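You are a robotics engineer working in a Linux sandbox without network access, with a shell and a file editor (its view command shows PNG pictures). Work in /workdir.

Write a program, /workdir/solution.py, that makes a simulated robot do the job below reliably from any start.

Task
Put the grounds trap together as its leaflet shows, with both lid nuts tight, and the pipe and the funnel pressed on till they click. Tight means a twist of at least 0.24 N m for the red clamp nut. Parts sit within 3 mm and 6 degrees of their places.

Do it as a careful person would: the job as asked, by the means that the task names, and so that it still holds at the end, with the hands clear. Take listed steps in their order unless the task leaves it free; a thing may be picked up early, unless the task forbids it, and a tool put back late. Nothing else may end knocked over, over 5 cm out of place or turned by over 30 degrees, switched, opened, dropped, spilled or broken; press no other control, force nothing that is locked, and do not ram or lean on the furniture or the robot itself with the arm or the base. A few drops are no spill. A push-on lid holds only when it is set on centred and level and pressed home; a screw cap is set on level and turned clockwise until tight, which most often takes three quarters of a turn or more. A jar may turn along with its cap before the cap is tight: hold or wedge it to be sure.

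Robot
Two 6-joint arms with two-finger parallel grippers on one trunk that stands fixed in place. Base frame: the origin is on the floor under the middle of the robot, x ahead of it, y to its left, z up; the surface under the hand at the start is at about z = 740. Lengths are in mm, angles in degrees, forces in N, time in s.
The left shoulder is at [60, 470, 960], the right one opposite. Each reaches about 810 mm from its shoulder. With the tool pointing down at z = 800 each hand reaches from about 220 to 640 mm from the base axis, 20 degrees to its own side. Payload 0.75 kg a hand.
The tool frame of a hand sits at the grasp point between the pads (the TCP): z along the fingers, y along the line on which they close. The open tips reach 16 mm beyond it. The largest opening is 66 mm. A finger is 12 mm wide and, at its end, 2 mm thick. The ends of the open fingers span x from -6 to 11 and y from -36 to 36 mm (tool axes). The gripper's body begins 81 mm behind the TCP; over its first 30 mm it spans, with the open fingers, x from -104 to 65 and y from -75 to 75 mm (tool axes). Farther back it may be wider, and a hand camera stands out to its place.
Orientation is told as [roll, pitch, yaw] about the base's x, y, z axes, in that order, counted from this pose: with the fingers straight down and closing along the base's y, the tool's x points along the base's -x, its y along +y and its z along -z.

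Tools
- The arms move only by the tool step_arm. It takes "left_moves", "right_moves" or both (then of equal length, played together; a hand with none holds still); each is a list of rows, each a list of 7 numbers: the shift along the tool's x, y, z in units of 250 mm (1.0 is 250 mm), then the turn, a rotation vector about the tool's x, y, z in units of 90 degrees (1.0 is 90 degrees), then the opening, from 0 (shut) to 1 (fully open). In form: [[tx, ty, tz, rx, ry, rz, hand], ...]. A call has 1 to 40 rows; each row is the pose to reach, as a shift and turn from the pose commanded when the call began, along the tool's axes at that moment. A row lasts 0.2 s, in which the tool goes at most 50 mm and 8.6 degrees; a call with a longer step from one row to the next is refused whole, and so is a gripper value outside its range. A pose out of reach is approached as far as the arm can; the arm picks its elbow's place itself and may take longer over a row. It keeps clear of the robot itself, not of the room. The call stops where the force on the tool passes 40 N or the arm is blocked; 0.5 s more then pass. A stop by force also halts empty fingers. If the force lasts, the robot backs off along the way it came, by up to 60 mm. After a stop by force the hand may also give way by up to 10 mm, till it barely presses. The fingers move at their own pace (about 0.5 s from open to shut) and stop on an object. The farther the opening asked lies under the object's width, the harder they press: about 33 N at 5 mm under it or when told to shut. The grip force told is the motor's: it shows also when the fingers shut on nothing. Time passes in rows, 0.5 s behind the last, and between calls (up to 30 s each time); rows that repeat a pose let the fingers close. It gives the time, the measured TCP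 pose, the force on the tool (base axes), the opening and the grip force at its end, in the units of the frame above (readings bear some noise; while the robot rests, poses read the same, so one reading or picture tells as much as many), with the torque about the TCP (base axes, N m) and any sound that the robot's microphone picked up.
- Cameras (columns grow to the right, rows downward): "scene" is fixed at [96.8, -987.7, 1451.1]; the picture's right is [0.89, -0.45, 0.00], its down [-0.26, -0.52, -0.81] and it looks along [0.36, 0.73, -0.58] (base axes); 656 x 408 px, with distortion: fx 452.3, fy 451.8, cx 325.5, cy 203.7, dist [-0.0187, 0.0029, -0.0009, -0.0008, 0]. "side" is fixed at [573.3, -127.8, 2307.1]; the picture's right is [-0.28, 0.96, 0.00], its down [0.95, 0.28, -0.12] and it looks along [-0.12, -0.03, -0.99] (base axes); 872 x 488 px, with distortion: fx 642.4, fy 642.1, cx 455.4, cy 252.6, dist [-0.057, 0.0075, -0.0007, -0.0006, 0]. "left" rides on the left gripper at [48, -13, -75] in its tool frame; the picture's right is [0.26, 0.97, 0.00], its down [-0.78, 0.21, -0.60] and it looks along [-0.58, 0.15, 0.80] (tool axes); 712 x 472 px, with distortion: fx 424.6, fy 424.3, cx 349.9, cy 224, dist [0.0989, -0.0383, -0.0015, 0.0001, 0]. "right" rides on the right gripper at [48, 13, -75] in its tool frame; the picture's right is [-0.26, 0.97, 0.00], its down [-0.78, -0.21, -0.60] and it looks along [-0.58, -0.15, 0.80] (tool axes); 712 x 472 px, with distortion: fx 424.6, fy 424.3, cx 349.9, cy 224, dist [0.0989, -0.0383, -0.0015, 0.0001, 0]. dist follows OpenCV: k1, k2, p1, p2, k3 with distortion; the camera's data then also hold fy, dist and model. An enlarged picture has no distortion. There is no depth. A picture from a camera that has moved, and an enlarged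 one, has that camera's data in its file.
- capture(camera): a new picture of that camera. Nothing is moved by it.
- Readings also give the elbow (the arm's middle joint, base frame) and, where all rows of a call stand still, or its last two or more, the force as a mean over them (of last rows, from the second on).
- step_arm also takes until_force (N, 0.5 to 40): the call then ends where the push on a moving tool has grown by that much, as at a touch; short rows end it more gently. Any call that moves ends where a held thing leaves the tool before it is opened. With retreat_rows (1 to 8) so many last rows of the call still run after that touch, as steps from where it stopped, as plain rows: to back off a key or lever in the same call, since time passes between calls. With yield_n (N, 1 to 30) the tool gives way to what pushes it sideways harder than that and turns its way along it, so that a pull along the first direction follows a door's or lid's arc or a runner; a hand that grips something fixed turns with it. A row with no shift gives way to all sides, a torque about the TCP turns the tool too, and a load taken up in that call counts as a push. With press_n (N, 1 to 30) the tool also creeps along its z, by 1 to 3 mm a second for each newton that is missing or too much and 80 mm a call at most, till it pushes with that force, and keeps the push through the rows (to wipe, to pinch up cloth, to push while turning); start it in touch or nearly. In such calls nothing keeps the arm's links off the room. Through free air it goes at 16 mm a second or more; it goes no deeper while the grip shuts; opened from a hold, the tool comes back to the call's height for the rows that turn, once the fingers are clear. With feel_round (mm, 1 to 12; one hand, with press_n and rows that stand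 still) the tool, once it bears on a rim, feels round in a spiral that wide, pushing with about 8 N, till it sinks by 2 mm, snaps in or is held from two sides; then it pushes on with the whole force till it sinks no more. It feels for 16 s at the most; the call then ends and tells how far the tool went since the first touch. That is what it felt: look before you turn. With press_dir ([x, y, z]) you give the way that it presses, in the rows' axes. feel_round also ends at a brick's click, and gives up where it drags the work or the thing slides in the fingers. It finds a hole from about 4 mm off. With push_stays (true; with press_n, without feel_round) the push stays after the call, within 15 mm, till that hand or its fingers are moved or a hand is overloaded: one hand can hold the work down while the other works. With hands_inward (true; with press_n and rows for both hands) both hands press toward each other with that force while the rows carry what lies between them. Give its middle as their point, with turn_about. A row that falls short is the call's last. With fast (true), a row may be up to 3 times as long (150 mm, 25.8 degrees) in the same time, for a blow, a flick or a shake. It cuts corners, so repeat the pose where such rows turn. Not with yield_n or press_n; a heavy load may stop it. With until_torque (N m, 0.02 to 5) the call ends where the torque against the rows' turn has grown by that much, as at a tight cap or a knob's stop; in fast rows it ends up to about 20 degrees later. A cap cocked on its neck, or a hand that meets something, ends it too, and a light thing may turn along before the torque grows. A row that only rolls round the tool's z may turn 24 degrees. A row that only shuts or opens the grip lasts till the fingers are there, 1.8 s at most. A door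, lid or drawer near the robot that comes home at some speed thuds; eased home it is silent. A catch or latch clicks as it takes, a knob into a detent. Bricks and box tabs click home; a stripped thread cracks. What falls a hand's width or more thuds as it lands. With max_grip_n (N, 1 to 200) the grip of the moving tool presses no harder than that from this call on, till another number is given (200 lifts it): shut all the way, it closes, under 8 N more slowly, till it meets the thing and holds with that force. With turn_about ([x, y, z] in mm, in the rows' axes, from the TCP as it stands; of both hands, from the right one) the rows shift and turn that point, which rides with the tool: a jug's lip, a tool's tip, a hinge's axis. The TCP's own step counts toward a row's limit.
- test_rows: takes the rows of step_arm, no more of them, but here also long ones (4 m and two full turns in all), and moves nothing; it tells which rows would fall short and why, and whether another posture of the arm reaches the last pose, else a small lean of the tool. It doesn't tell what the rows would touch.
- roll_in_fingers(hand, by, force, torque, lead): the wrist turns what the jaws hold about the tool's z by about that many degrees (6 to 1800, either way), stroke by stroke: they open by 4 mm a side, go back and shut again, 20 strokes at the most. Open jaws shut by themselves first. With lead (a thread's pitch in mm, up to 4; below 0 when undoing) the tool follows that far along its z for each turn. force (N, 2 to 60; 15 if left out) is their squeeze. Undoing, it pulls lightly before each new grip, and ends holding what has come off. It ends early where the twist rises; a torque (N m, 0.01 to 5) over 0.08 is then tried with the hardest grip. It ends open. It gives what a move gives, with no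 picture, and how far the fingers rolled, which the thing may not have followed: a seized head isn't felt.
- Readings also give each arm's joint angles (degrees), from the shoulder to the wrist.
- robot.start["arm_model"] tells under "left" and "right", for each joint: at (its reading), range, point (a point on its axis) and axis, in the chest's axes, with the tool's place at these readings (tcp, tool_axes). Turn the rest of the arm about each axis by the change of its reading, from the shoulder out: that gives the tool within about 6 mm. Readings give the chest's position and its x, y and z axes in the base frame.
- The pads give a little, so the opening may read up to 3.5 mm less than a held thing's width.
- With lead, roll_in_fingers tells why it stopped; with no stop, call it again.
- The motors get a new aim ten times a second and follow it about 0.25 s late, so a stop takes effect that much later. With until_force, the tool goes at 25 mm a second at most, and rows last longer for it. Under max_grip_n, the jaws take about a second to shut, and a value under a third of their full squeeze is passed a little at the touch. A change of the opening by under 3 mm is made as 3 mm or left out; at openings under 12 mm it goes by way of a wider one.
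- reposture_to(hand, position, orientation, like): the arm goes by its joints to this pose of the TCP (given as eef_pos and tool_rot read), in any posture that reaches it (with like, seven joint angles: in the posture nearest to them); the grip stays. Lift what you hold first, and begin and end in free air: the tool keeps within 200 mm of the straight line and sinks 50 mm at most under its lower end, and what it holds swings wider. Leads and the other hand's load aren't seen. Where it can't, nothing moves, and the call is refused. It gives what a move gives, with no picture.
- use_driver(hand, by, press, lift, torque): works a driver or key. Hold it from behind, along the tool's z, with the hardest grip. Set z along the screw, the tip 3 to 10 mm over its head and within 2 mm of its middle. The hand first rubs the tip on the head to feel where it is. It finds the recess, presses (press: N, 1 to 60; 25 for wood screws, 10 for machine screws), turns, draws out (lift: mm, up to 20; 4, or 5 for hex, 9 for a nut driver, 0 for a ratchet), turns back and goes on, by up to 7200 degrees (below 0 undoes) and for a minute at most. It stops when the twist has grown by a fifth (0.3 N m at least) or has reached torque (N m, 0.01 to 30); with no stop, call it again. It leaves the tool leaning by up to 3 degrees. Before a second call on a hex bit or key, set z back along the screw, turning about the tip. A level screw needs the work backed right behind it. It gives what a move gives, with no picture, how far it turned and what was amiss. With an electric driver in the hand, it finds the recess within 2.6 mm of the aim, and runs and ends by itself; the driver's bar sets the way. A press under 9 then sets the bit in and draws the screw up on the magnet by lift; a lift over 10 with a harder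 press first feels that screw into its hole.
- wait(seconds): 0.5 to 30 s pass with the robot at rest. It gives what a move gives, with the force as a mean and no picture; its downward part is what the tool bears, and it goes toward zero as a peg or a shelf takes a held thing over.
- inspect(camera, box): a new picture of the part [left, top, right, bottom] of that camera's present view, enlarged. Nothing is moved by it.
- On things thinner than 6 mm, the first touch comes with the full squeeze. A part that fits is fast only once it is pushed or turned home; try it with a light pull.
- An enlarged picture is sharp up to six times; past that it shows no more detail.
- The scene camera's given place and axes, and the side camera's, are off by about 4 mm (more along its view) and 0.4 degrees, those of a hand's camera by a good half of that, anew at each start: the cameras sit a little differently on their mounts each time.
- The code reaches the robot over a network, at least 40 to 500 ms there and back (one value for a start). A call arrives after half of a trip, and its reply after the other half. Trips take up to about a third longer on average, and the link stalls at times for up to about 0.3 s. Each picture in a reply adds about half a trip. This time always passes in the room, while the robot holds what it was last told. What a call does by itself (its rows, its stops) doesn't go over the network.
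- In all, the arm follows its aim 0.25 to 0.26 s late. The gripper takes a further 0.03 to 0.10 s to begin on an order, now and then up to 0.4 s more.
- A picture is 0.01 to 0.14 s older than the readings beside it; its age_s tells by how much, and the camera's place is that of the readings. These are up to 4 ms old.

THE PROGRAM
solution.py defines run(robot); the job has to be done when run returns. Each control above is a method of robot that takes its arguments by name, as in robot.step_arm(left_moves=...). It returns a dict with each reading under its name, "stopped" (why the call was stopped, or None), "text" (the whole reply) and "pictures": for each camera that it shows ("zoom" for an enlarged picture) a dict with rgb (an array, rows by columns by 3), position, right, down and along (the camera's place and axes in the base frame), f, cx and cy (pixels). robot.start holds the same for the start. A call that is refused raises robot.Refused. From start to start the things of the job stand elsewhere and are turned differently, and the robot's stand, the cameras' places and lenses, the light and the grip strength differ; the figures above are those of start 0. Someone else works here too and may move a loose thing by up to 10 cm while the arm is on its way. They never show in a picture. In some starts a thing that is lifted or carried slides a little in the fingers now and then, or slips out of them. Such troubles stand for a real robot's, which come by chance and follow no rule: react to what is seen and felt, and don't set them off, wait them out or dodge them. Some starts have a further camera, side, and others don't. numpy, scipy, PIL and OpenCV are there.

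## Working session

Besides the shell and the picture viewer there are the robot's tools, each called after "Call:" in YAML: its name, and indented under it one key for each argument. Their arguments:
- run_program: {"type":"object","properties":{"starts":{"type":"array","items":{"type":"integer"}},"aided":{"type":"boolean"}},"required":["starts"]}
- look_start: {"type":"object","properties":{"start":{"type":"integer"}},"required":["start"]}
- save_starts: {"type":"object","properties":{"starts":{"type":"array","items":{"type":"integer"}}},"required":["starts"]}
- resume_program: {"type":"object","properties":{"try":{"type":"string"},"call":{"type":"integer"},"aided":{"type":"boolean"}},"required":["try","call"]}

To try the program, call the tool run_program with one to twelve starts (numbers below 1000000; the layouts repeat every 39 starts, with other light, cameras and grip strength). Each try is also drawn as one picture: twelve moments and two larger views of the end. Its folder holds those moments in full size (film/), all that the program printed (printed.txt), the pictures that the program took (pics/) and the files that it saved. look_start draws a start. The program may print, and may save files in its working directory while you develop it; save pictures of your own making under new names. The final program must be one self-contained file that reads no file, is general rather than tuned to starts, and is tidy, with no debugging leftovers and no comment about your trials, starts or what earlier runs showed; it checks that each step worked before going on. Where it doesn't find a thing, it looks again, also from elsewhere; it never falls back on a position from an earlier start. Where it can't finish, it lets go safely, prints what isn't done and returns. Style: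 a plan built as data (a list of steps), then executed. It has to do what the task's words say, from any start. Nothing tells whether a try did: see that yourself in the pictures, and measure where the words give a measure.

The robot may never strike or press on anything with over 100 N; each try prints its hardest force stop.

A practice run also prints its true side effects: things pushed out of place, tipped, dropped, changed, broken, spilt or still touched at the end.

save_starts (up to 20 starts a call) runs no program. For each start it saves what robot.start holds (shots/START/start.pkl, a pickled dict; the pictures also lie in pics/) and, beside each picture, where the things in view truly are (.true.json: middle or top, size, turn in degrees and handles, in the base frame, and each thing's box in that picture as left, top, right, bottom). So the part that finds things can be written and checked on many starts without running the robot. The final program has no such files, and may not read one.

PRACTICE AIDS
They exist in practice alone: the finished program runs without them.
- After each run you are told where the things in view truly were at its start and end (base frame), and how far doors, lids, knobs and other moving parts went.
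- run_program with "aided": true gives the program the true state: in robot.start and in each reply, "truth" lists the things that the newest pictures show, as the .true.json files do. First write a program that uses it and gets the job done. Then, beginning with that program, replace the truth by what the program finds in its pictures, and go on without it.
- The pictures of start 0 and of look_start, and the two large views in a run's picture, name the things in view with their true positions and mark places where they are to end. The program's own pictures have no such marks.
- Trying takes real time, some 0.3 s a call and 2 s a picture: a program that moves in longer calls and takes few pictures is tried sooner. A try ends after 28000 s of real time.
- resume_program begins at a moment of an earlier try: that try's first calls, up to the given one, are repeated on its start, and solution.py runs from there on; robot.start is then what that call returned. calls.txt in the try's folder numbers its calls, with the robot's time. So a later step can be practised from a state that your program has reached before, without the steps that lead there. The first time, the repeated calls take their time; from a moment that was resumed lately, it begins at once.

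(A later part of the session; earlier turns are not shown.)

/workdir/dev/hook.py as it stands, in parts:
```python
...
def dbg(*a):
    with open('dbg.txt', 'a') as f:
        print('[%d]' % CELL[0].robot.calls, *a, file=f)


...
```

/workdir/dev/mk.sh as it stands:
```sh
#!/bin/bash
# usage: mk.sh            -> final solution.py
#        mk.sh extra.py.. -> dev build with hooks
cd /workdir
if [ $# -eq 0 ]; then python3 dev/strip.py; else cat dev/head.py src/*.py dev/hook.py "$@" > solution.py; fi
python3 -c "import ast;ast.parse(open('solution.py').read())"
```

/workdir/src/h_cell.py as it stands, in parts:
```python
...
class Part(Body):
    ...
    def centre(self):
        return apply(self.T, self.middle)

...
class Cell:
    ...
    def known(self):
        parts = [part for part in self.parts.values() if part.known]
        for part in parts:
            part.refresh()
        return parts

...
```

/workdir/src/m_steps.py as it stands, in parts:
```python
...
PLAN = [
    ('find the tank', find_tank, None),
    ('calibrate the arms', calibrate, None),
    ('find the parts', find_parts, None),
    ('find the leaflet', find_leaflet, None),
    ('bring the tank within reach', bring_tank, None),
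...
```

View /workdir/v/a.png

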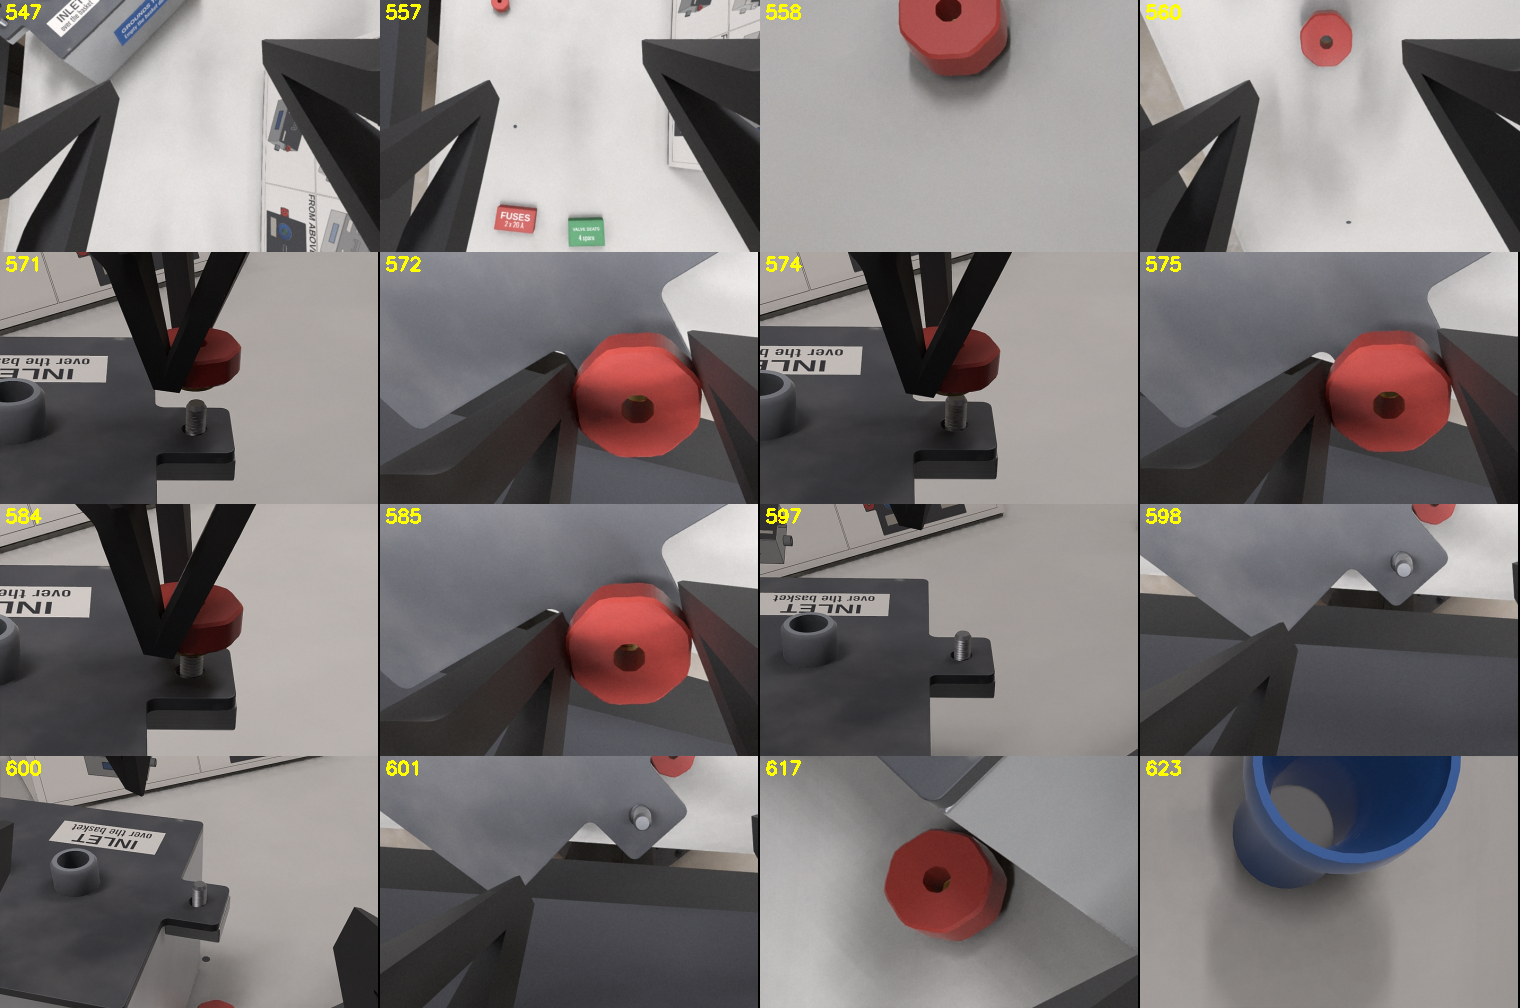

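```bash
cd /workdir && cat > dev/x_cut.py <<'E'


_fp = find_parts
def _fp_cut(cell):
    try:
        _fp(cell)
    except Trouble as t:
        print(t); raise SystemExit
    for p in cell.known(): dbg('found', p.name, p.centre())
    if cell.parts['basket'].centre()[1] > 480 and cell.parts['lid'].centre()[1] > -300: raise SystemExit
PLAN[2] = ('find the parts', _fp_cut, None)
E
dev/mk.sh dev/x_cut.py; cat src/e_belief.py | sed -n 60,220p
```

```text
class Beliefs:
    """All that is estimated, with its covariance P, and the ways to correct it by pictures."""

    def __init__(self):
        self.blocks, self.P, self.moved = [], np.zeros((0, 0)), np.zeros(0)
        self.chance = np.random.default_rng(0)

    def add(self, block, spread):
        block.slot = slice(len(self.P), len(self.P) + len(spread))
        self.blocks.append(block)
        self.P, self.moved = np.pad(self.P, (0, len(spread))), np.pad(self.moved, (0, len(spread)))
        self.reset(block, spread)

    def no_twist(self):
        return np.zeros((6, len(self.P)))

    def reset(self, block, spread, keep=0.0):
        """Keep only a share of what ties a block to the others, and add to its doubt."""
        self.P = self.P.copy()
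        self.P[block.slot] *= keep
        self.P[:, block.slot] *= keep
        self.P[block.slot, block.slot] += np.diag(np.square(spread))

    def loosen(self, block, spread):
        self.reset(block, spread, 1.0)

    def save(self):
        return self.P, self.moved, [block.value for block in self.blocks]

    def restore(self, saved):
        self.P, self.moved, values = saved
        for block, value in zip(self.blocks, values):
            block.value = value

    @staticmethod
    def relative(J, other, point):
        """Shift and turn, about point, of one thing against another for a change in each belief."""
        return twists(-point) @ (J - other)

    def doubt(self, body, other, point):
        """Standard deviation of body's shift and turn against other, about point."""
        G = self.relative(body.locate()[1], other.locate()[1], point)
        return np.sqrt(np.maximum(np.diag(G @ self.P @ G.T), 0))

    def _step(self, pulls, origin):
        """One Gauss-Newton step on pulls, with P as the covariance about origin; gives the surprise."""
        rows, Hs, gs = [], [], []
        for trace, (H, g) in pulls:
            sight = trace.centre - trace.view.eye()
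            floor = np.diag(np.repeat([0.7, 0.15] if trace.view.stale else [0.12, 0.04], 3) ** 2)
            floor[:3, :3] += np.outer(sight, sight) * 0.002 ** 2
            soften = np.linalg.inv(np.eye(6) + H @ floor)
            rows.append(self.relative(trace.body.J, trace.view.J, trace.centre))
            Hs.append(soften @ H)
            gs.append(soften @ g)
        G, H, done = np.vstack(rows), block_diag(*Hs), self.moved - origin
        PG = self.P @ G.T
        gain = np.linalg.inv(np.eye(len(H)) + H @ G @ PG)
        strain = gain @ (np.concatenate(gs) + H @ G @ done)
        step = PG @ strain - done
        self.moved = self.moved + step
        for block in self.blocks:
            block.nudge(step[block.slot])
        for item in {item for trace, _ in pulls for item in (trace.view, trace.body)}:
            item.refresh()
        self._gained = PG, gain @ H
        return float(strain @ G @ PG @ strain)

    def _fit(self, pairs, screens, reaches, origin):
        """Lay the bodies' edges on those of the views; gives the last traces and the surprise."""
        traces, surprise = [], 0.0
        for reach in reaches:
            traces = [trace for trace in (Trace(view, body, screens) for view, body in pairs) if trace.seen > 15]
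            if not traces:
                return [], 0.0
            for trace in traces:
                trace.search(reach)
            for narrow in (0.6, 0.5, 0.4, 0.33, 0.25, 0.25):
                surprise = self._step([(trace, trace.pull(narrow)) for trace in traces], origin)
        PG, weight = self._gained
        self.P = self.P - PG @ ((weight + weight.T) / 2) @ PG.T
        return traces, surprise

    def _guesses(self, trace, count):
        """Likely shifts and turns of a body in a view, and the reach (mm) that a fit from them needs."""
        G = self.relative(trace.body.J, trace.view.J, trace.centre)
        cover = G @ self.P @ G.T + 1e-6 * np.eye(6)
        some = np.arange(0, len(trace.points), len(trace.points) // 160 + 1)
        flow, scale = trace.flow()[some], float(np.median(trace.scale))
        slide = flow.mean(0)
        wander = slide @ cover @ slide.T
        bend = np.sqrt(np.einsum('nij,jk,nik->n', flow - slide, cover, flow - slide).mean())
        far = np.sqrt(np.linalg.eigvalsh(wander)[-1])
        if max(far, bend) < max(0.7 * scale, 1.2):
            return [np.zeros(6)], 2.5
        blur = int(np.clip(max(far / 5, bend / 4, scale * 0.7), 1, 8))
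        span = int(min(3.2 * far, 220) / blur) + 2
        shifts = np.stack(np.meshgrid(*[np.arange(-span, span + 1) * blur] * 2), -1)
        follow = cover @ slide.T @ np.linalg.inv(wander)
        unlikely = np.einsum('abi,ij,abj->ab', shifts, np.linalg.inv(wander + blur ** 2 * np.eye(2)), shifts)
        shapes = self.chance.multivariate_normal(np.zeros(6), cover, int(np.clip(8 * (bend / blur) ** 2, 1, 60)))
        shapes[0], found = 0, []
        for twist in shapes - shapes @ (follow @ slide).T:
            moved = shifted(turned(trace.body.T, twist[3:], trace.centre), twist[:3])
            pixels = trace.view.project(apply(moved, trace.points[some]))
            score = trace.view.sweep(pixels, trace.normals[some], trace.lengths[some], span, blur) - 0.006 * unlikely
            for _ in range(count):
                v, u = np.unravel_index(score.argmax(), score.shape)
                found.append((score[v, u], pixels + shifts[v, u] - trace.pixels[some]))
                score[max(v - 2, 0):v + 3, max(u - 2, 0):u + 3] = -np.inf
        ways = []
        for _, way in sorted(found, key=lambda entry: -entry[0]):
            if len(ways) < count and all(np.abs(way - other).mean() > 1.5 * blur for other in ways):
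                ways.append(way)
        A = flow.reshape(-1, 6)
        solver = np.linalg.solve(A.T @ A + len(A) * 0.1 * blur ** 2 * np.linalg.inv(cover), A.T)
        return [solver @ way.ravel() for way in ways], float(np.clip(2.5 * blur / scale, 3, 12))

    def lock(self, view, body, screens, count=3):
        """Look for a body in a view, about where it is believed to be; gives the match if found, else 0."""
        for item in (view, body, *screens):
            item.refresh()
        trace = Trace(view, body, screens)
        if trace.seen < body.least:
            return 0.0
        start = best = self.save()
        merit, match = -np.inf, 0.0
        guesses, reach = self._guesses(trace, count)
        for twist in guesses:
            firm = np.diag([1e2] * 6)
            self._step([(trace, (firm, firm @ twist))], start[1])
            for screen in screens:
                screen.refresh()
            traces, surprise = self._fit([(view, body)], screens, sorted({reach, 2.5, 1.2}, reverse=True), start[1])
            if traces and traces[0].seen >= body.least and surprise < 45:
                share = traces[0].match()
                if share > body.enough and share - 0.004 * surprise > merit:
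                    merit, match, best = share - 0.004 * surprise, share, self.save()
            self.restore(start)
            view.refresh()
            body.refresh()
        self.restore(best)
        for item in (view, body, *screens):
            item.refresh()
        return match

    def observe(self, views, bodies, screens):
        """Correct the beliefs by the views; gives the match of each view and body that agree."""
        P, origin = self.P, self.moved
        matches = {(view, body): self.lock(view, body, screens) for body in bodies
                   for view in sorted(views, key=lambda view: -Trace(view, body, screens).seen)}
        matches = {pair: match for pair, match in matches.items() if match}
        if len(matches) > 1:
            locked, self.P = self.save(), P
            if not self._fit(list(matches), screens, (2, 1.2), origin)[0]:
                self.restore(locked)
        for item in (*views, *screens):
            item.refresh()
        return matches
```

Call:
run_program:
  starts: [2048,2043]
  aided: true

```text
start 2048: the program ran to its end; ended at 257 s after 79 calls; force stops 0; side effects: none; picture: runs/044_start2048/film.png
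truly, at the start (base frame, mm): grounds trap tank middle [513.0, 125.0, 813.0], turned -88.0 degrees; white baffle middle [520.0, 347.0, 811.0], turned -90.0 degrees; orange baffle middle [520.0, 403.0, 811.0], turned -90.0 degrees; strainer basket middle [491.0, 492.0, 780.0], turned -81.0 degrees; trap lid middle [488.0, -258.0, 758.0], turned -74.0 degrees; white standpipe middle [323.0, 443.0, 759.0], turned -103.0 degrees; red clamp nut middle [332.0, 313.0, 748.0], turned 158.0 degrees; red clamp nut middle [305.0, 64.0, 748.0], turned 57.0 degrees; blue inlet funnel middle [330.0, 172.0, 765.0], turned 11.0 degrees
truly, at the end (base frame, mm): grounds trap tank middle [513.0, 125.0, 813.0], turned -88.0 degrees; white baffle middle [520.0, 347.0, 811.0], turned -90.0 degrees; orange baffle middle [520.0, 403.0, 811.0], turned -90.0 degrees; strainer basket middle [491.0, 492.0, 780.0], turned -81.0 degrees; trap lid middle [488.0, -258.0, 758.0], turned -74.0 degrees; white standpipe middle [323.0, 443.0, 759.0], turned -103.0 degrees; red clamp nut middle [332.0, 313.0, 748.0], turned 158.0 degrees; red clamp nut middle [305.0, 64.0, 748.0], turned 57.0 degrees; blue inlet funnel middle [330.0, 172.0, 765.0], turned 11.0 degrees
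truly, parts that move: brown mailer left inner wall turns from 90 (shut) to 0 (open) degrees: 0 at the start, 0 to 0 on the way, 0 at the end
could not find the lid, the first nut

start 2043: the program ran to its end; ended at 1200 s after 450 calls; force stops 0; side effects: none; picture: runs/044_start2043/film.png
truly, at the start (base frame, mm): grounds trap tank middle [433.0, 92.0, 813.0], turned 91.0 degrees; white baffle middle [470.0, 297.0, 811.0], turned -90.0 degrees; orange baffle middle [470.0, 353.0, 811.0], turned -90.0 degrees; strainer basket middle [525.0, 455.0, 780.0], turned 76.0 degrees; trap lid middle [382.0, -353.0, 758.0], turned -18.0 degrees; white standpipe middle [301.0, 376.0, 759.0], turned -157.0 degrees; red clamp nut middle [271.0, -10.0, 748.0], turned 165.0 degrees; red clamp nut middle [244.0, 48.0, 748.0], turned 1.0 degrees; blue inlet funnel middle [286.0, 189.0, 765.0], turned -153.0 degrees; trap leaflet middle [717.0, -266.0, 873.0], turned -94.0 degrees
truly, at the end (base frame, mm): grounds trap tank middle [350.0, 70.0, 813.0], turned 50.0 degrees; white baffle middle [341.0, 58.0, 806.0], turned 50.0 degrees; orange baffle middle [381.0, 109.0, 807.0], turned -129.0 degrees; strainer basket middle [300.0, 8.0, 820.0], turned -129.0 degrees; trap lid middle [349.0, 72.0, 888.0], turned 50.0 degrees; white standpipe middle [413.0, 147.0, 819.0], turned -139.0 degrees; red clamp nut middle [250.0, -50.0, 883.0], turned -169.0 degrees; red clamp nut middle [449.0, 191.0, 883.0], turned -6.0 degrees; blue inlet funnel middle [295.0, 6.0, 900.0], turned 21.0 degrees
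truly, parts that move: brown mailer left inner wall turns from 90 (shut) to 0 (open) degrees: 0 at the start, 0 to 0 on the way, 0 at the end; brown mailer left wall top turns from 90 (shut) to 0 (open) degrees: 0 at the start, 0 to 0 on the way, 0 at the end; brown mailer left back ear turns from 90 (shut) to 0 (open) degrees: 0 at the start, 0 to 0 on the way, 0 at the end; brown mailer left outer wall turns from 90 (shut) to 0 (open) degrees: -0 at the start, -0 to -0 on the way, -0 at the end; brown mailer left lid wing turns from 90 (shut) to 0 (open) degrees: 0 at the start, 0 to 0 on the way, 0 at the end; brown mailer left front ear turns from 90 (shut) to 0 (open) degrees: -0 at the start, -0 to -0 on the way, -0 at the end
the funnel slipped out of the fingers
The grounds trap is put together.
```

```bash
cd /workdir; sed -n 1,200p runs/044_start2048/dbg.txt | grep -E "baffle|look|basket" | cut -c1-130 | head -50; echo; grep -v '  try ' runs/044_start2043/dbg.txt | awk '/step.*first nut/{f=1} f' | grep -v -E "stroke|straddle" | cut -c1-230 | head -50
```

```text
[12] look 0.4s tank 0.63(2335) d7.0/1.3
[14] look 0.2s tank 0.66(3139) d1.8/0.1
[17] look 0.3s tank 0.58(2868) d2.1/0.2
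[21] look 0.6s tank 0.70(2915) d2.4/0.1
[24] look 0.4s tank 0.71(3414) d0.4/0.1
[26] look 0.3s tank 0.63(2755) d1.3/0.2
[34]   try orange baffle [555.  372.4] 95 match 0.00 seen 634
[34]   try orange baffle [537.  342.4] 86 match 0.71 seen 551
[34]   try orange baffle [501.  366.4] 69 match 0.00 seen 451
[34]   try orange baffle [519.  348.4] 78 match 0.00 seen 559
[35]   try orange baffle [522.  349.4] 90 match 0.64 seen 534
[36]   try white baffle [522.4 294. ] 90 match 0.00 seen 461
[36]   try white baffle [521.8 405.9] 90 match 0.56 seen 316
[38]   try basket [491.1 492.1] 98 match 0.77 seen 1421
[38]   try basket [485.1 480.1] 83 match 0.00 seen 1343
[38]   try basket [485.1 438.1] 8 match 0.00 seen 1387
[38]   try basket [527.1 504.1] 0 match 0.00 seen 1405
[39]   try basket [493.3 491.6] 99 match 0.85 seen 1420
[40]   try white baffle [522.3 294. ] 90 match 0.00 seen 677
[40]   try white baffle [521.7 405.9] 90 match 0.73 seen 273
[47]   try white baffle [522.4 294. ] 90 match 0.00 seen 0
[47]   try white baffle [521.8 405.9] 90 match 0.00 seen 0
[51]   try white baffle [522.4 294. ] 90 match 0.00 seen 482
[51]   try white baffle [521.8 405.9] 90 match 0.00 seen 0
[56]   try white baffle [522.4 294. ] 90 match 0.00 seen 0
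[56]   try white baffle [521.8 405.9] 90 match 0.00 seen 0
[60]   try white baffle [522.4 294. ] 90 match 0.00 seen 127
[60]   try white baffle [521.8 405.9] 90 match 0.46 seen 72
[63]   try white baffle [522.4 294. ] 90 match 0.00 seen 394
[63]   try white baffle [521.8 405.9] 90 match 0.83 seen 379

[265] == checkpoint step (<function screw_on at 0x7f8902ec59e0>, 'first nut') t=705 pics 61
[267] look 0.3s first  0.66(188) d2.3/0.0
[271] grasp first nut left 0 20 miss [-0.3  1.5  0.3  0.2 -0.1  0.1] open 32.0 cost 9.2
[272] == checkpoint holding first nut t=721 pics 62
[280] look 0.8s tank 0.00(32),0.73(43) d0.6/0.1 | lid 0.82(40),0.79(164) d0.7/0.1 | first  0.72(131),0.58(114) d0.7/0.8
[280] lined up change 1.3 miss [ 0.3 -3.1  1.9] [-0.8 -0.  -0. ] doubt [0.28, 0.43, 0.41, 0.55, 0.54, 0.65]
[283] look 0.3s tank 0.00(32),0.00(36) d0.1/0.0 | lid 0.81(52),0.85(172) d0.1/0.0 | first  0.70(131),0.62(117) d0.1/0.2
[283] lined up change 0.1 miss [-0.4 -0.7 -0.5] [-0.2  0.3  0.1] doubt [0.22, 0.32, 0.31, 0.41, 0.47, 0.65]
[285] aimed [ 0.2 -0.5  0.1  0.1  0.3 -0.4]
[286] lowered first nut [ 0.2 -0.   6.5  0.2  0.5 -0.4] F [-2.8  0.2  5.9] TRUE [-224.8  -95.8    8. ] yaw -50.0 tilt 0.0 TRUE [156.3  -0.8 150. ] yaw -45.0 tilt 0.0
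[288] look 0.7s tank 0.00(36),0.00(22) d0.1/0.0 | lid 0.75(44),0.90(127) d0.1/0.0 | first  0.72(128),0.60(117) d0.5/0.6
[288] nut seen [-0.1 -0.9  6.4]
[289] first turn -144 165 [-0.1  1.4  5.1] F [-1.8  2.   5.7] [0.09, -0.1, 0.03] [] TRUE [-224.8  -95.8    8. ] yaw -50.0 tilt 0.0 TRUE [156.3  -0.8 149. ] yaw 6.0 tilt 0.0
[291] == checkpoint nut on stud t=761 pics 68
[316] look 0.4s tank 0.75(91),0.00(28) d0.3/0.1 | lid 0.74(135),0.91(291) d0.2/0.1 | first  0.68(186),0.54(173) d1.3/0.2
[316] confirm first nut [-1.1 -0.  -0.6] [0.1 0.1 0. ] TRUE [-224.8  -95.8    8. ] yaw -50.0 tilt 0.0 TRUE [156.3  -0.8 143. ] yaw -57.0 tilt 0.0
[316] == checkpoint step (<function screw_on at 0x7f8902ec59e0>, 'second nut') t=854 pics 70
[318] look 0.2s second 0.66(195) d3.2/0.0
[323] grasp second nut right 0 3 miss [-0.4  0.5  0.7  0.4  0.1  0.1] open 31.7 cost 9.5
[324] == checkpoint holding second nut t=871 pics 71
[330] look 0.9s tank 0.00(35),0.00(0) d0.4/0.0 | lid 0.00(128),0.46(115) d0.4/0.0 | second 0.77(99),0.74(132) d0.5/1.4
[330] lined up change 0.2 miss [2.5 0.9 2.2] [-0.7  1.3 -0.1] doubt [0.38, 0.29, 0.56, 0.48, 0.5, 0.64]
[333] look 0.3s tank 0.00(31),0.00(0) d0.2/0.0 | lid 0.41(137),0.40(104) d0.1/0.0 | second 0.69(101),0.73(133) d0.3/0.2
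[333] lined up change 0.2 miss [-0.3  1.9  0.2] [0.4 0.  0.2] doubt [0.25, 0.22, 0.25, 0.39, 0.39, 0.64]
[337] aimed [-0.1  0.3  0.1 -0.4  0.1  0.3]
[338] lowered second nut [-0.3  0.1 10.1 -0.4  0.1  0.2] F [ 0.3 -1.2 -0.8] TRUE [-154.2    1.3  154. ] yaw 150.0 tilt 1.0 TRUE [156.3  -0.8 143. ] yaw -57.0 tilt 0.0
[340] look 0.7s tank 0.00(13),0.00(5) d0.1/0.0 | lid 0.54(154),0.47(85) d0.1/0.0 | second 0.72(102),0.76(133) d0.1/0.2
[340] nut seen [ 1.1  1.  10.1]
[341] felt second nut [-1.3 -0.7  5.4 -0.9 -0.3 -0.4] F [-1.2 -1.5  3.6] ['the right tool went since the first touch: [-1.8, -2.6, -4.7]', 'stopped in row 2 (right hand): it sank and bears again, or is held from two sides; the com
[344] look 0.3s tank 0.00(6),0.00(5) d0.1/0.0 | lid 0.63(163),0.41(92) d0.0/0.0 | second 0.72(110),0.71(133) d1.4/1.5
[344] nut seen [-0.7 -0.6  6.4]
[345] first turn -145 165 [-2.2 -0.8  4.8] F [-1.5 -2.1 -0.4] [-0.07, 0.04, 0.06] [] TRUE [-156.2   -0.5  149. ] yaw -158.0 tilt 0.0 TRUE [156.3   1.9 143. ] yaw -56.0 tilt 0.0
[346] == checkpoint nut on stud t=922 pics 79
[371] look 0.6s tank 0.00(0),0.00(14) d0.1/0.0 | lid 0.62(149),0.58(133) d0.1/0.0 | second 0.64(161),0.65(191) d0.5/0.0
[371] confirm second nut [ 0.2 -0.1 -0.4] [ 0. -0. -0.] TRUE [-156.2   -0.5  143. ] yaw 141.0 tilt 0.0 TRUE [156.3   1.9 143. ] yaw -56.0 tilt 0.0
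[371] == checkpoint step (<function press_on at 0x7f8902ec5800>, 'funnel') t=1018 pics 81
[374] look 0.3s funnel 0.92(371) d1.9/0.1
[377] grasp funnel left 0 0 miss [-0.9  1.  -0.7  0.1  0.4 -0.3] open 52.0 cost 4.3
[378] == checkpoint holding funnel t=1034 pics 82
[386] look 1.0s tank 0.00(0),0.00(37) d0.2/0.0 | lid 0.81(694),0.70(513) d0.2/0.1 | funnel 0.53(297),0.43(191) d2.1/0.9
[386] lined up change 1.7 miss [1.  0.3 5.4] [ 0.7  0.2 -0.1] doubt [0.24, 0.26, 0.26, 0.25, 0.2, 0.64]
[389] look 0.4s tank 0.00(0),0.00(37) d0.1/0.0 | lid 0.67(703),0.71(490) d0.1/0.0 | funnel 0.47(295),0.43(194) d0.1/0.1
[389] lined up change 0.1 miss [ 0.   0.5 -0.3] [-0.1 -0.  -0. ] doubt [0.19, 0.21, 0.21, 0.19, 0.15, 0.63]
[391] aimed [ 0.4 -0.4  0.1  0.1  0.1 -0.1]
[392] lowered funnel [-0.6  1.8 18.4  0.7  0.4 -0.1] F [-2.4  5.5 -0.6] TRUE [-81.2   5.  180. ] yaw -152.0 tilt 5.0
[393] felt funnel [-13.2  -2.   10.7   0.1   0.    0.1] F [ 0.7 -1.9 15. ] ['the left tool went since the first touch: [-13.2, -2.9, -5.5]'] TRUE [-88.    8.4 178. ] yaw -147.0 tilt 15.0
[400] look 1.3s tank 0.00(0),0.70(136) d0.6/0.1 | lid 0.61(691),0.64(717) d0.4/0.0 | funnel 0.59(295),0.00(187) d13.1/14.0
[400] lined up change 11.6 miss [1.3 1.  7.5] [  1.6 -13.8   0.5] doubt [0.49, 0.37, 0.36, 0.37, 0.4, 0.73]
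[403] look 0.4s tank 0.00(0),0.81(136) d0.1/0.0 | lid 0.67(517),0.68(671) d0.0/0.0 | funnel 0.59(255),0.00(173) d0.6/0.2
[403] lined up change 0.1 miss [ 0.7 -0.3 -0.4] [ 0.1 -0.2  0.1] doubt [0.35, 0.3, 0.35, 0.34, 0.33, 0.72]
```

```bash
cd /workdir && timeout 60 python3 - <<'E'
import cv2,numpy as np
cv2.imwrite('v/a.png',np.vstack([cv2.imread(f'runs/044_start2043/look/{n}.jpg') for n in (330,333,389)]))
E
grep -v '  try ' runs/044_start2043/dbg.txt | awk '/holding lid/{f=1} /step.*first nut/{f=0} f' | cut -c1-200;  grep -v '  try ' runs/044_start2043/dbg.txt | awk '/^\[403\] lined/{f=1} f' | cut -c1-200; sed -n 1,200p src/d_vision.py
```

```text
[242] == checkpoint holding lid t=653 pics 55
[249] look 1.0s tank 0.66(663),0.00(0) d1.1/0.1 | lid 0.78(1018),0.89(86) d2.4/0.7
[249] lined up change 2.8 miss [-1.2 -1.3  1.7] [ 0.7  0.2 -0.5] doubt [0.61, 0.48, 0.54, 0.16, 0.13, 0.17]
[251] look 0.5s tank 0.68(687),0.00(0) d0.2/0.0 | lid 0.79(1025),0.88(86) d0.1/0.1
[251] lined up change 0.3 miss [-1.3 -1.1  2. ] [ 0.8  0.3 -0.5] doubt [0.56, 0.4, 0.52, 0.13, 0.11, 0.13]
[256] aimed [-0.2 -0.1 -0.2  0.6  0.  -0. ]
[257] lowered lid [ 0.   0.4 15.2  0.7 -0.1 -0. ] F [0.1 1.3 3.9] TRUE [  3.6   0.3 164. ] yaw 0.0 tilt 0.0
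[258] felt lid [-3.  -0.4 -2.9  1.3 -1.  -0.1] F [-2.4 -4.5  5. ] ['the right tool went since the first touch: [-3.2, -1.0, -17.8]', 'stopped in row 2 (right hand): it sank and bears again, or is held
[265] look 0.8s tank 0.90(235),0.68(41) d0.2/0.1 | lid 0.89(1045),0.60(843) d1.9/0.2
[265] confirm lid [-0.1  1.6 -1. ] [ 0.  -0.1  0.1] TRUE [  0.9   2.  148. ] yaw 0.0 tilt 0.0
[403] lined up change 0.1 miss [ 0.7 -0.3 -0.4] [ 0.1 -0.2  0.1] doubt [0.35, 0.3, 0.35, 0.34, 0.33, 0.72]
[405] aimed [ 0.7 -0.3  0.1  0.5  0.1 -0.2]
[406] lowered funnel [ 0.1 -0.4 18.9  0.5  0.3 -0.3] F [-3.4  5.6 -1.1] TRUE [-82.1   2.9 181. ] yaw -150.0 tilt 7.0
[407] felt funnel [-4.1 -5.6 -1.3 -1.   0.1 -0.6] F [-3.3  4.9  9.3] ['the left tool went since the first touch: [-5.5, -0.2, -1.0]'] TRUE [-87.2   1.2 162. ] yaw -150.0 tilt 9.0
[414] TROUBLE Missing('the funnel slipped out of the fingers') 
[420] look 1.0s tank 0.00(0),0.83(232) d0.2/0.0 | lid 0.71(806),0.75(744) d0.1/0.0 | funnel 0.92(355),0.73(303) d1.2/0.4
[423] look 0.4s funnel 0.92(365) d0.2/0.0
[426] grasp funnel left 0 17 miss [ 0.5 -0.5  1.2 -0.2  0.  -0. ] open 53.8 cost 6.0
[427] == checkpoint holding funnel t=1152 pics 93
[432] look 1.2s tank 0.00(0),0.73(42) d0.3/0.0 | lid 0.90(703),0.58(677) d0.3/0.0 | funnel 0.77(313),0.67(226) d1.6/2.0
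[432] lined up change 1.8 miss [0.3 0.6 3.2] [-2.1  0.4 -0. ] doubt [0.22, 0.24, 0.2, 0.22, 0.18, 0.63]
[435] look 0.4s tank 0.00(0),0.63(42) d0.0/0.0 | lid 0.84(708),0.61(624) d0.0/0.0 | funnel 0.79(316),0.73(232) d0.2/0.1
[435] lined up change 0.0 miss [ 0.6  0.6 -0.9] [0.1 0.  0. ] doubt [0.17, 0.19, 0.16, 0.16, 0.12, 0.63]
[438] aimed [ 0.6 -0.1  0.2  0.5  0.3  0. ]
[439] lowered funnel [ 0.3 -0.5  1.1 -0.3 -0.2  0.1] F [ 2.2 -4.4  2.6] TRUE [-83.7   0.2 161. ] yaw -35.0 tilt 0.0
[446] pushed in grip True TRUE [-84.4   1.  160. ] yaw -29.0 tilt 0.0
[448] pressed True TRUE [-84.4   1.  160. ] yaw -29.0 tilt 0.0
[448] == checkpoint step (<function withdraw at 0x7f8902ec5a80>, None) t=1191 pics 97
[450] END t=1200 pics 97 cpu 201


# ----------------------------------------------------------------------------------------------
# Pictures, and the edges in them
# ----------------------------------------------------------------------------------------------

def camera_pose(picture):
    u, _, vt = np.linalg.svd(np.column_stack([picture['right'], picture['down'], picture['along']]))
    return pose(picture['position'], u @ vt)


class Lens:
    """A camera's projection; T is where it stands."""

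    def __init__(self, picture, T):
        self.T = T
        self.height, self.width = picture['rgb'].shape[:2]
        self.f = np.array([picture['f'], picture.get('fy', picture['f'])], float)
        self.middle = np.array([picture['cx'], picture['cy']], float)
        self.dist = np.asarray(picture.get('dist', np.zeros(5)), float)

    def eye(self):
        return self.T[:3, 3]

    def pixels(self, local):
        """Pixels of points given in the camera's axes; far outside the picture if not in front."""
        xy = local[..., :2] / np.maximum(local[..., 2:], 1e-3)
        k1, k2, p1, p2, k3 = self.dist
        x, y = xy[..., 0], xy[..., 1]
        r = np.minimum(x * x + y * y, 1.6)
        bent = np.stack([x * k + 2 * p1 * x * y + p2 * (r + 2 * x * x),
                         y * k + 2 * p2 * x * y + p1 * (r + 2 * y * y)], -1)
        return np.clip(bent * self.f + self.middle, -2e4, 2e4)

    def project(self, points):
        return self.pixels(apply(inv(self.T), points))

    def inside(self, pixels, margin=3):
        return ((pixels >= margin) & (pixels < (self.width - margin, self.height - margin))).all(-1)

    def shows(self, pixels):
        return self.inside(pixels)


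class View(Lens):
    """A picture; locate() gives its camera's present pose and how that depends on the beliefs."""

    BINS = 8
    TONES = np.array([[1, 1, 1], [1.5, -1.5, 0], [0.9, 0.9, -1.8]], np.float32) / 3

    def __init__(self, picture, locate):
        super().__init__(picture, locate()[0])
        self.rgb, self.locate, self.stale = picture['rgb'], locate, False
        self.free = np.ones((self.height, self.width), np.uint8)
        logs = np.log(self.rgb.astype(np.float32) + 25)
        self.tones = cv2.GaussianBlur(cv2.transform(logs, self.TONES), (0, 0), 0.6)
        steps = np.linalg.norm(self.tones[::3, 2:] - self.tones[::3, :-2], axis=2)
        self.grain = max(float(np.median(np.append(steps[steps > 0], 0))) / 2, 0.002)
        self._slopes = {}

    def refresh(self):
        self.T, self.J = self.locate()

    def sample(self, layer, pixels):
        u, v = np.rint(pixels[..., 0]).astype(int), np.rint(pixels[..., 1]).astype(int)
        return layer[np.clip(v, 0, self.height - 1), np.clip(u, 0, self.width - 1)]

    def shows(self, pixels):
        """Whether pixels lie in the picture and not on the robot."""
        return self.inside(pixels) & (self.sample(self.free, pixels) > 0)

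    def blank(self, points, margin):
        """Leave out the convex hull of points (base frame), with a margin in pixels."""
        points = (points[:, None] + points[None]).reshape(-1, 3) / 2
        local = apply(inv(self.T), points)
        if (local[:, 2] > 2).sum() > 2:
            hull = cv2.convexHull(np.rint(self.pixels(local[local[:, 2] > 2])).astype(np.int32))
            cv2.fillConvexPoly(self.free, hull, 0)
            cv2.polylines(self.free, [hull], True, 0, int(2 * min(margin, 100)) + 1)

    def slopes(self, blur):
        """For each edge direction, a map of how clearly such an edge lies within blur pixels."""
        if blur not in self._slopes:
            gx, gy = (cv2.Sobel(self.tones, cv2.CV_32F, *order, scale=1 / 8) for order in ((1, 0), (0, 1)))
            xx, yy, xy = (gx * gx).sum(2), (gy * gy).sum(2), (gx * gy).sum(2)
            a, b = cv2.blur(xx - yy, (3, 3)), cv2.blur(2 * xy, (3, 3))
            power = np.hypot(a, b)
            clear = power / (power + (3 * self.grain + 0.006) ** 2) * cv2.erode(self.free, np.ones((5, 5), np.uint8))
            direction = np.arctan2(b, a)
            disc = cv2.getStructuringElement(cv2.MORPH_ELLIPSE, (2 * blur + 1,) * 2)
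            maps = []
            for k in range(self.BINS):
                agree = np.maximum(np.cos(direction - np.float32(2 * np.pi * k / self.BINS)), 0)
                near = cv2.dilate((clear * agree * agree * agree).astype(np.float32), disc)
                maps.append(cv2.GaussianBlur(near, (0, 0), 0.6 * blur))
            maps = np.array(maps)
            self._slopes[blur] = maps - 0.7 * maps.mean(0)
        return self._slopes[blur]

    def sweep(self, pixels, normals, weights, span, blur):
        """How well edges agree with the picture as they are shifted by up to span steps of blur pixels."""
        maps = self.slopes(blur)
        bins = np.rint(np.arctan2(normals[:, 1], normals[:, 0]) / np.pi * self.BINS).astype(int) % self.BINS
        score = np.zeros((2 * span + 1, 2 * span + 1), np.float32)
        corners = np.rint(pixels).astype(int) - span * blur
        firsts = np.maximum(-(corners // blur), 0)
        for k, (u, v), (i, j), weight in zip(bins, corners.tolist(), firsts.tolist(), weights / weights.sum()):
            window = maps[k, v + j * blur:max(v + 2 * span * blur + 1, 0):blur,
                          u + i * blur:max(u + 2 * span * blur + 1, 0):blur]
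            score[j:j + window.shape[0], i:i + window.shape[1]] += np.float32(weight) * window
        return score

    def crossings(self, pixels, normals, tones, reach, keep=5):
        """Offsets and clarity of the strongest edges on lines through pixels along normals.

        An edge counts less where the picture changes against the expected tone.
        """
        offsets = np.arange(-int(reach) - 2, int(reach) + 3, dtype=float)
        along = np.c_[-normals[:, 1], normals[:, 0]]
        profile = 0
        for side in (-1.5, 0, 1.5):
            at = ((pixels + side * along)[:, None] + offsets[:, None] * normals[:, None]).astype(np.float32)
            profile = profile + cv2.remap(self.tones, at, None, cv2.INTER_CUBIC, borderMode=cv2.BORDER_REPLICATE)
        change = (profile[:, 2:] - profile[:, :-2]) / 6
        slope = np.linalg.norm(change, axis=2)
        left, peak, right = slope[:, :-2], slope[:, 1:-1], slope[:, 2:]
        places = offsets[2:-2] + np.clip(0.5 * (right - left) / np.maximum(2 * peak - left - right, 1e-9), -1, 1)
        clarity = peak ** 2 / (peak ** 2 + (2.5 * self.grain + 0.004) ** 2)
        clarity *= (peak > left) & (peak >= right) & (peak > 1.5 * self.grain)
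        clarity *= self.shows(pixels[:, None] + places[..., None] * normals[:, None])
        clarity *= np.where((change[:, 1:-1] * tones[:, None]).sum(2) < -0.25 * peak, 0.25, 1)
        clarity *= 0.6 + 0.4 * peak / np.maximum(peak.max(1, keepdims=True), 1e-9)
        best = np.argsort(-clarity, axis=1)[:, :keep]
        return np.take_along_axis(places, best, 1), np.take_along_axis(clarity, best, 1)


class Trace:
    """The edges of one body that one view should show, with screens standing in the way."""

    def __init__(self, view, body, screens=()):
        self.view, self.body = view, body
        eye = apply(inv(body.T), view.eye())
        marks = body.shape.edges(eye)
        points, tangents, inward, lengths = marks[:, :3], marks[:, 3:6], marks[:, 6:9], marks[:, 9]
        world = apply(body.T, points)
        pixels = view.project(world)
        index = np.flatnonzero(view.shows(pixels))
        index = index[~body.shape.hides(points[index], eye)]
        for other in screens:
            if other is not body and other.shape.may_hide(other.T, world[index], view.eye()):
                back = inv(other.T)
                index = index[~other.shape.hides(apply(back, world[index]), apply(back, view.eye()), 0.1)]
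        ahead = view.project(apply(body.T, points[index] + 0.1 * tangents[index])) - pixels[index]
        scale = view.f[0] / np.linalg.norm(points[index] - eye, axis=1)
        stretch = np.linalg.norm(ahead, axis=1) / (0.1 * scale)
        good = stretch > 0.15
        index = index[good]
        self.points, self.pixels, self.scale = points[index], pixels[index], scale[good]
        self.normals = unit(np.c_[ahead[good, 1], -ahead[good, 0]])
        self.lengths = np.minimum(lengths[index], 8) * stretch[good]
        self.seen = float(self.lengths.sum())
        self.centre = world[index].mean(0) if len(index) else body.T[:3, 3]
        across = view.project(apply(body.T, self.points + 0.1 * inward[index])) - self.pixels
        self.tones = np.sign(((across * self.normals).sum(1)).round(6))[:, None] * body.shape.tone
        self.noise = np.hypot(0.55, 0.22 * self.scale)

    def flow(self):
        """How the pixels move as the body shifts and turns about centre (points x 2 x 6)."""
        world = apply(self.body.T, self.points)
        here = self.view.project(world)
        shifts = np.stack([self.view.project(world + 0.05 * axis) - here for axis in (X, Y, Z)], 2) / 0.05
        return np.concatenate([shifts, np.radians(np.cross((world - self.centre)[:, None], shifts))], 2)

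    def search(self, reach):
        """Find the picture's edges within reach (mm) of where the shape's edges lie."""
        self.reach = np.clip(reach * self.scale, 3, 60)
        self.offsets, self.clarity = self.view.crossings(self.pixels, self.normals, self.tones, self.reach.max())
        self.levers = np.einsum('ni,nij->nj', self.normals, self.flow())

    def odds(self, narrow):
        """Each point's ways (pixels) to the edges that were found, and the odds that they are its own."""
        moved = ((self.view.project(apply(self.body.T, self.points)) - self.pixels) * self.normals).sum(1)
        ways = self.offsets - moved[:, None]
        width = np.maximum(self.reach * narrow, self.noise)
        return ways, self.clarity * np.exp(-0.5 * (ways / width[:, None]) ** 2)

    def pull(self, narrow):
        """Normal equations for the body's shift and turn as the camera sees them."""
        ways, odds = self.odds(narrow)
        total = odds.sum(1)
        weights = total / (total + 0.15) * self.lengths / 12 / self.noise ** 2
        way = (odds * ways).sum(1) / (total + 1e-9)
        return self.levers.T @ (self.levers * weights[:, None]), self.levers.T @ (weights * way)

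    def match(self):
        """The share of the edges that the picture shows where they should be."""
        return float(self.odds(0.25)[1].max(1) @ self.lengths / self.seen)
```

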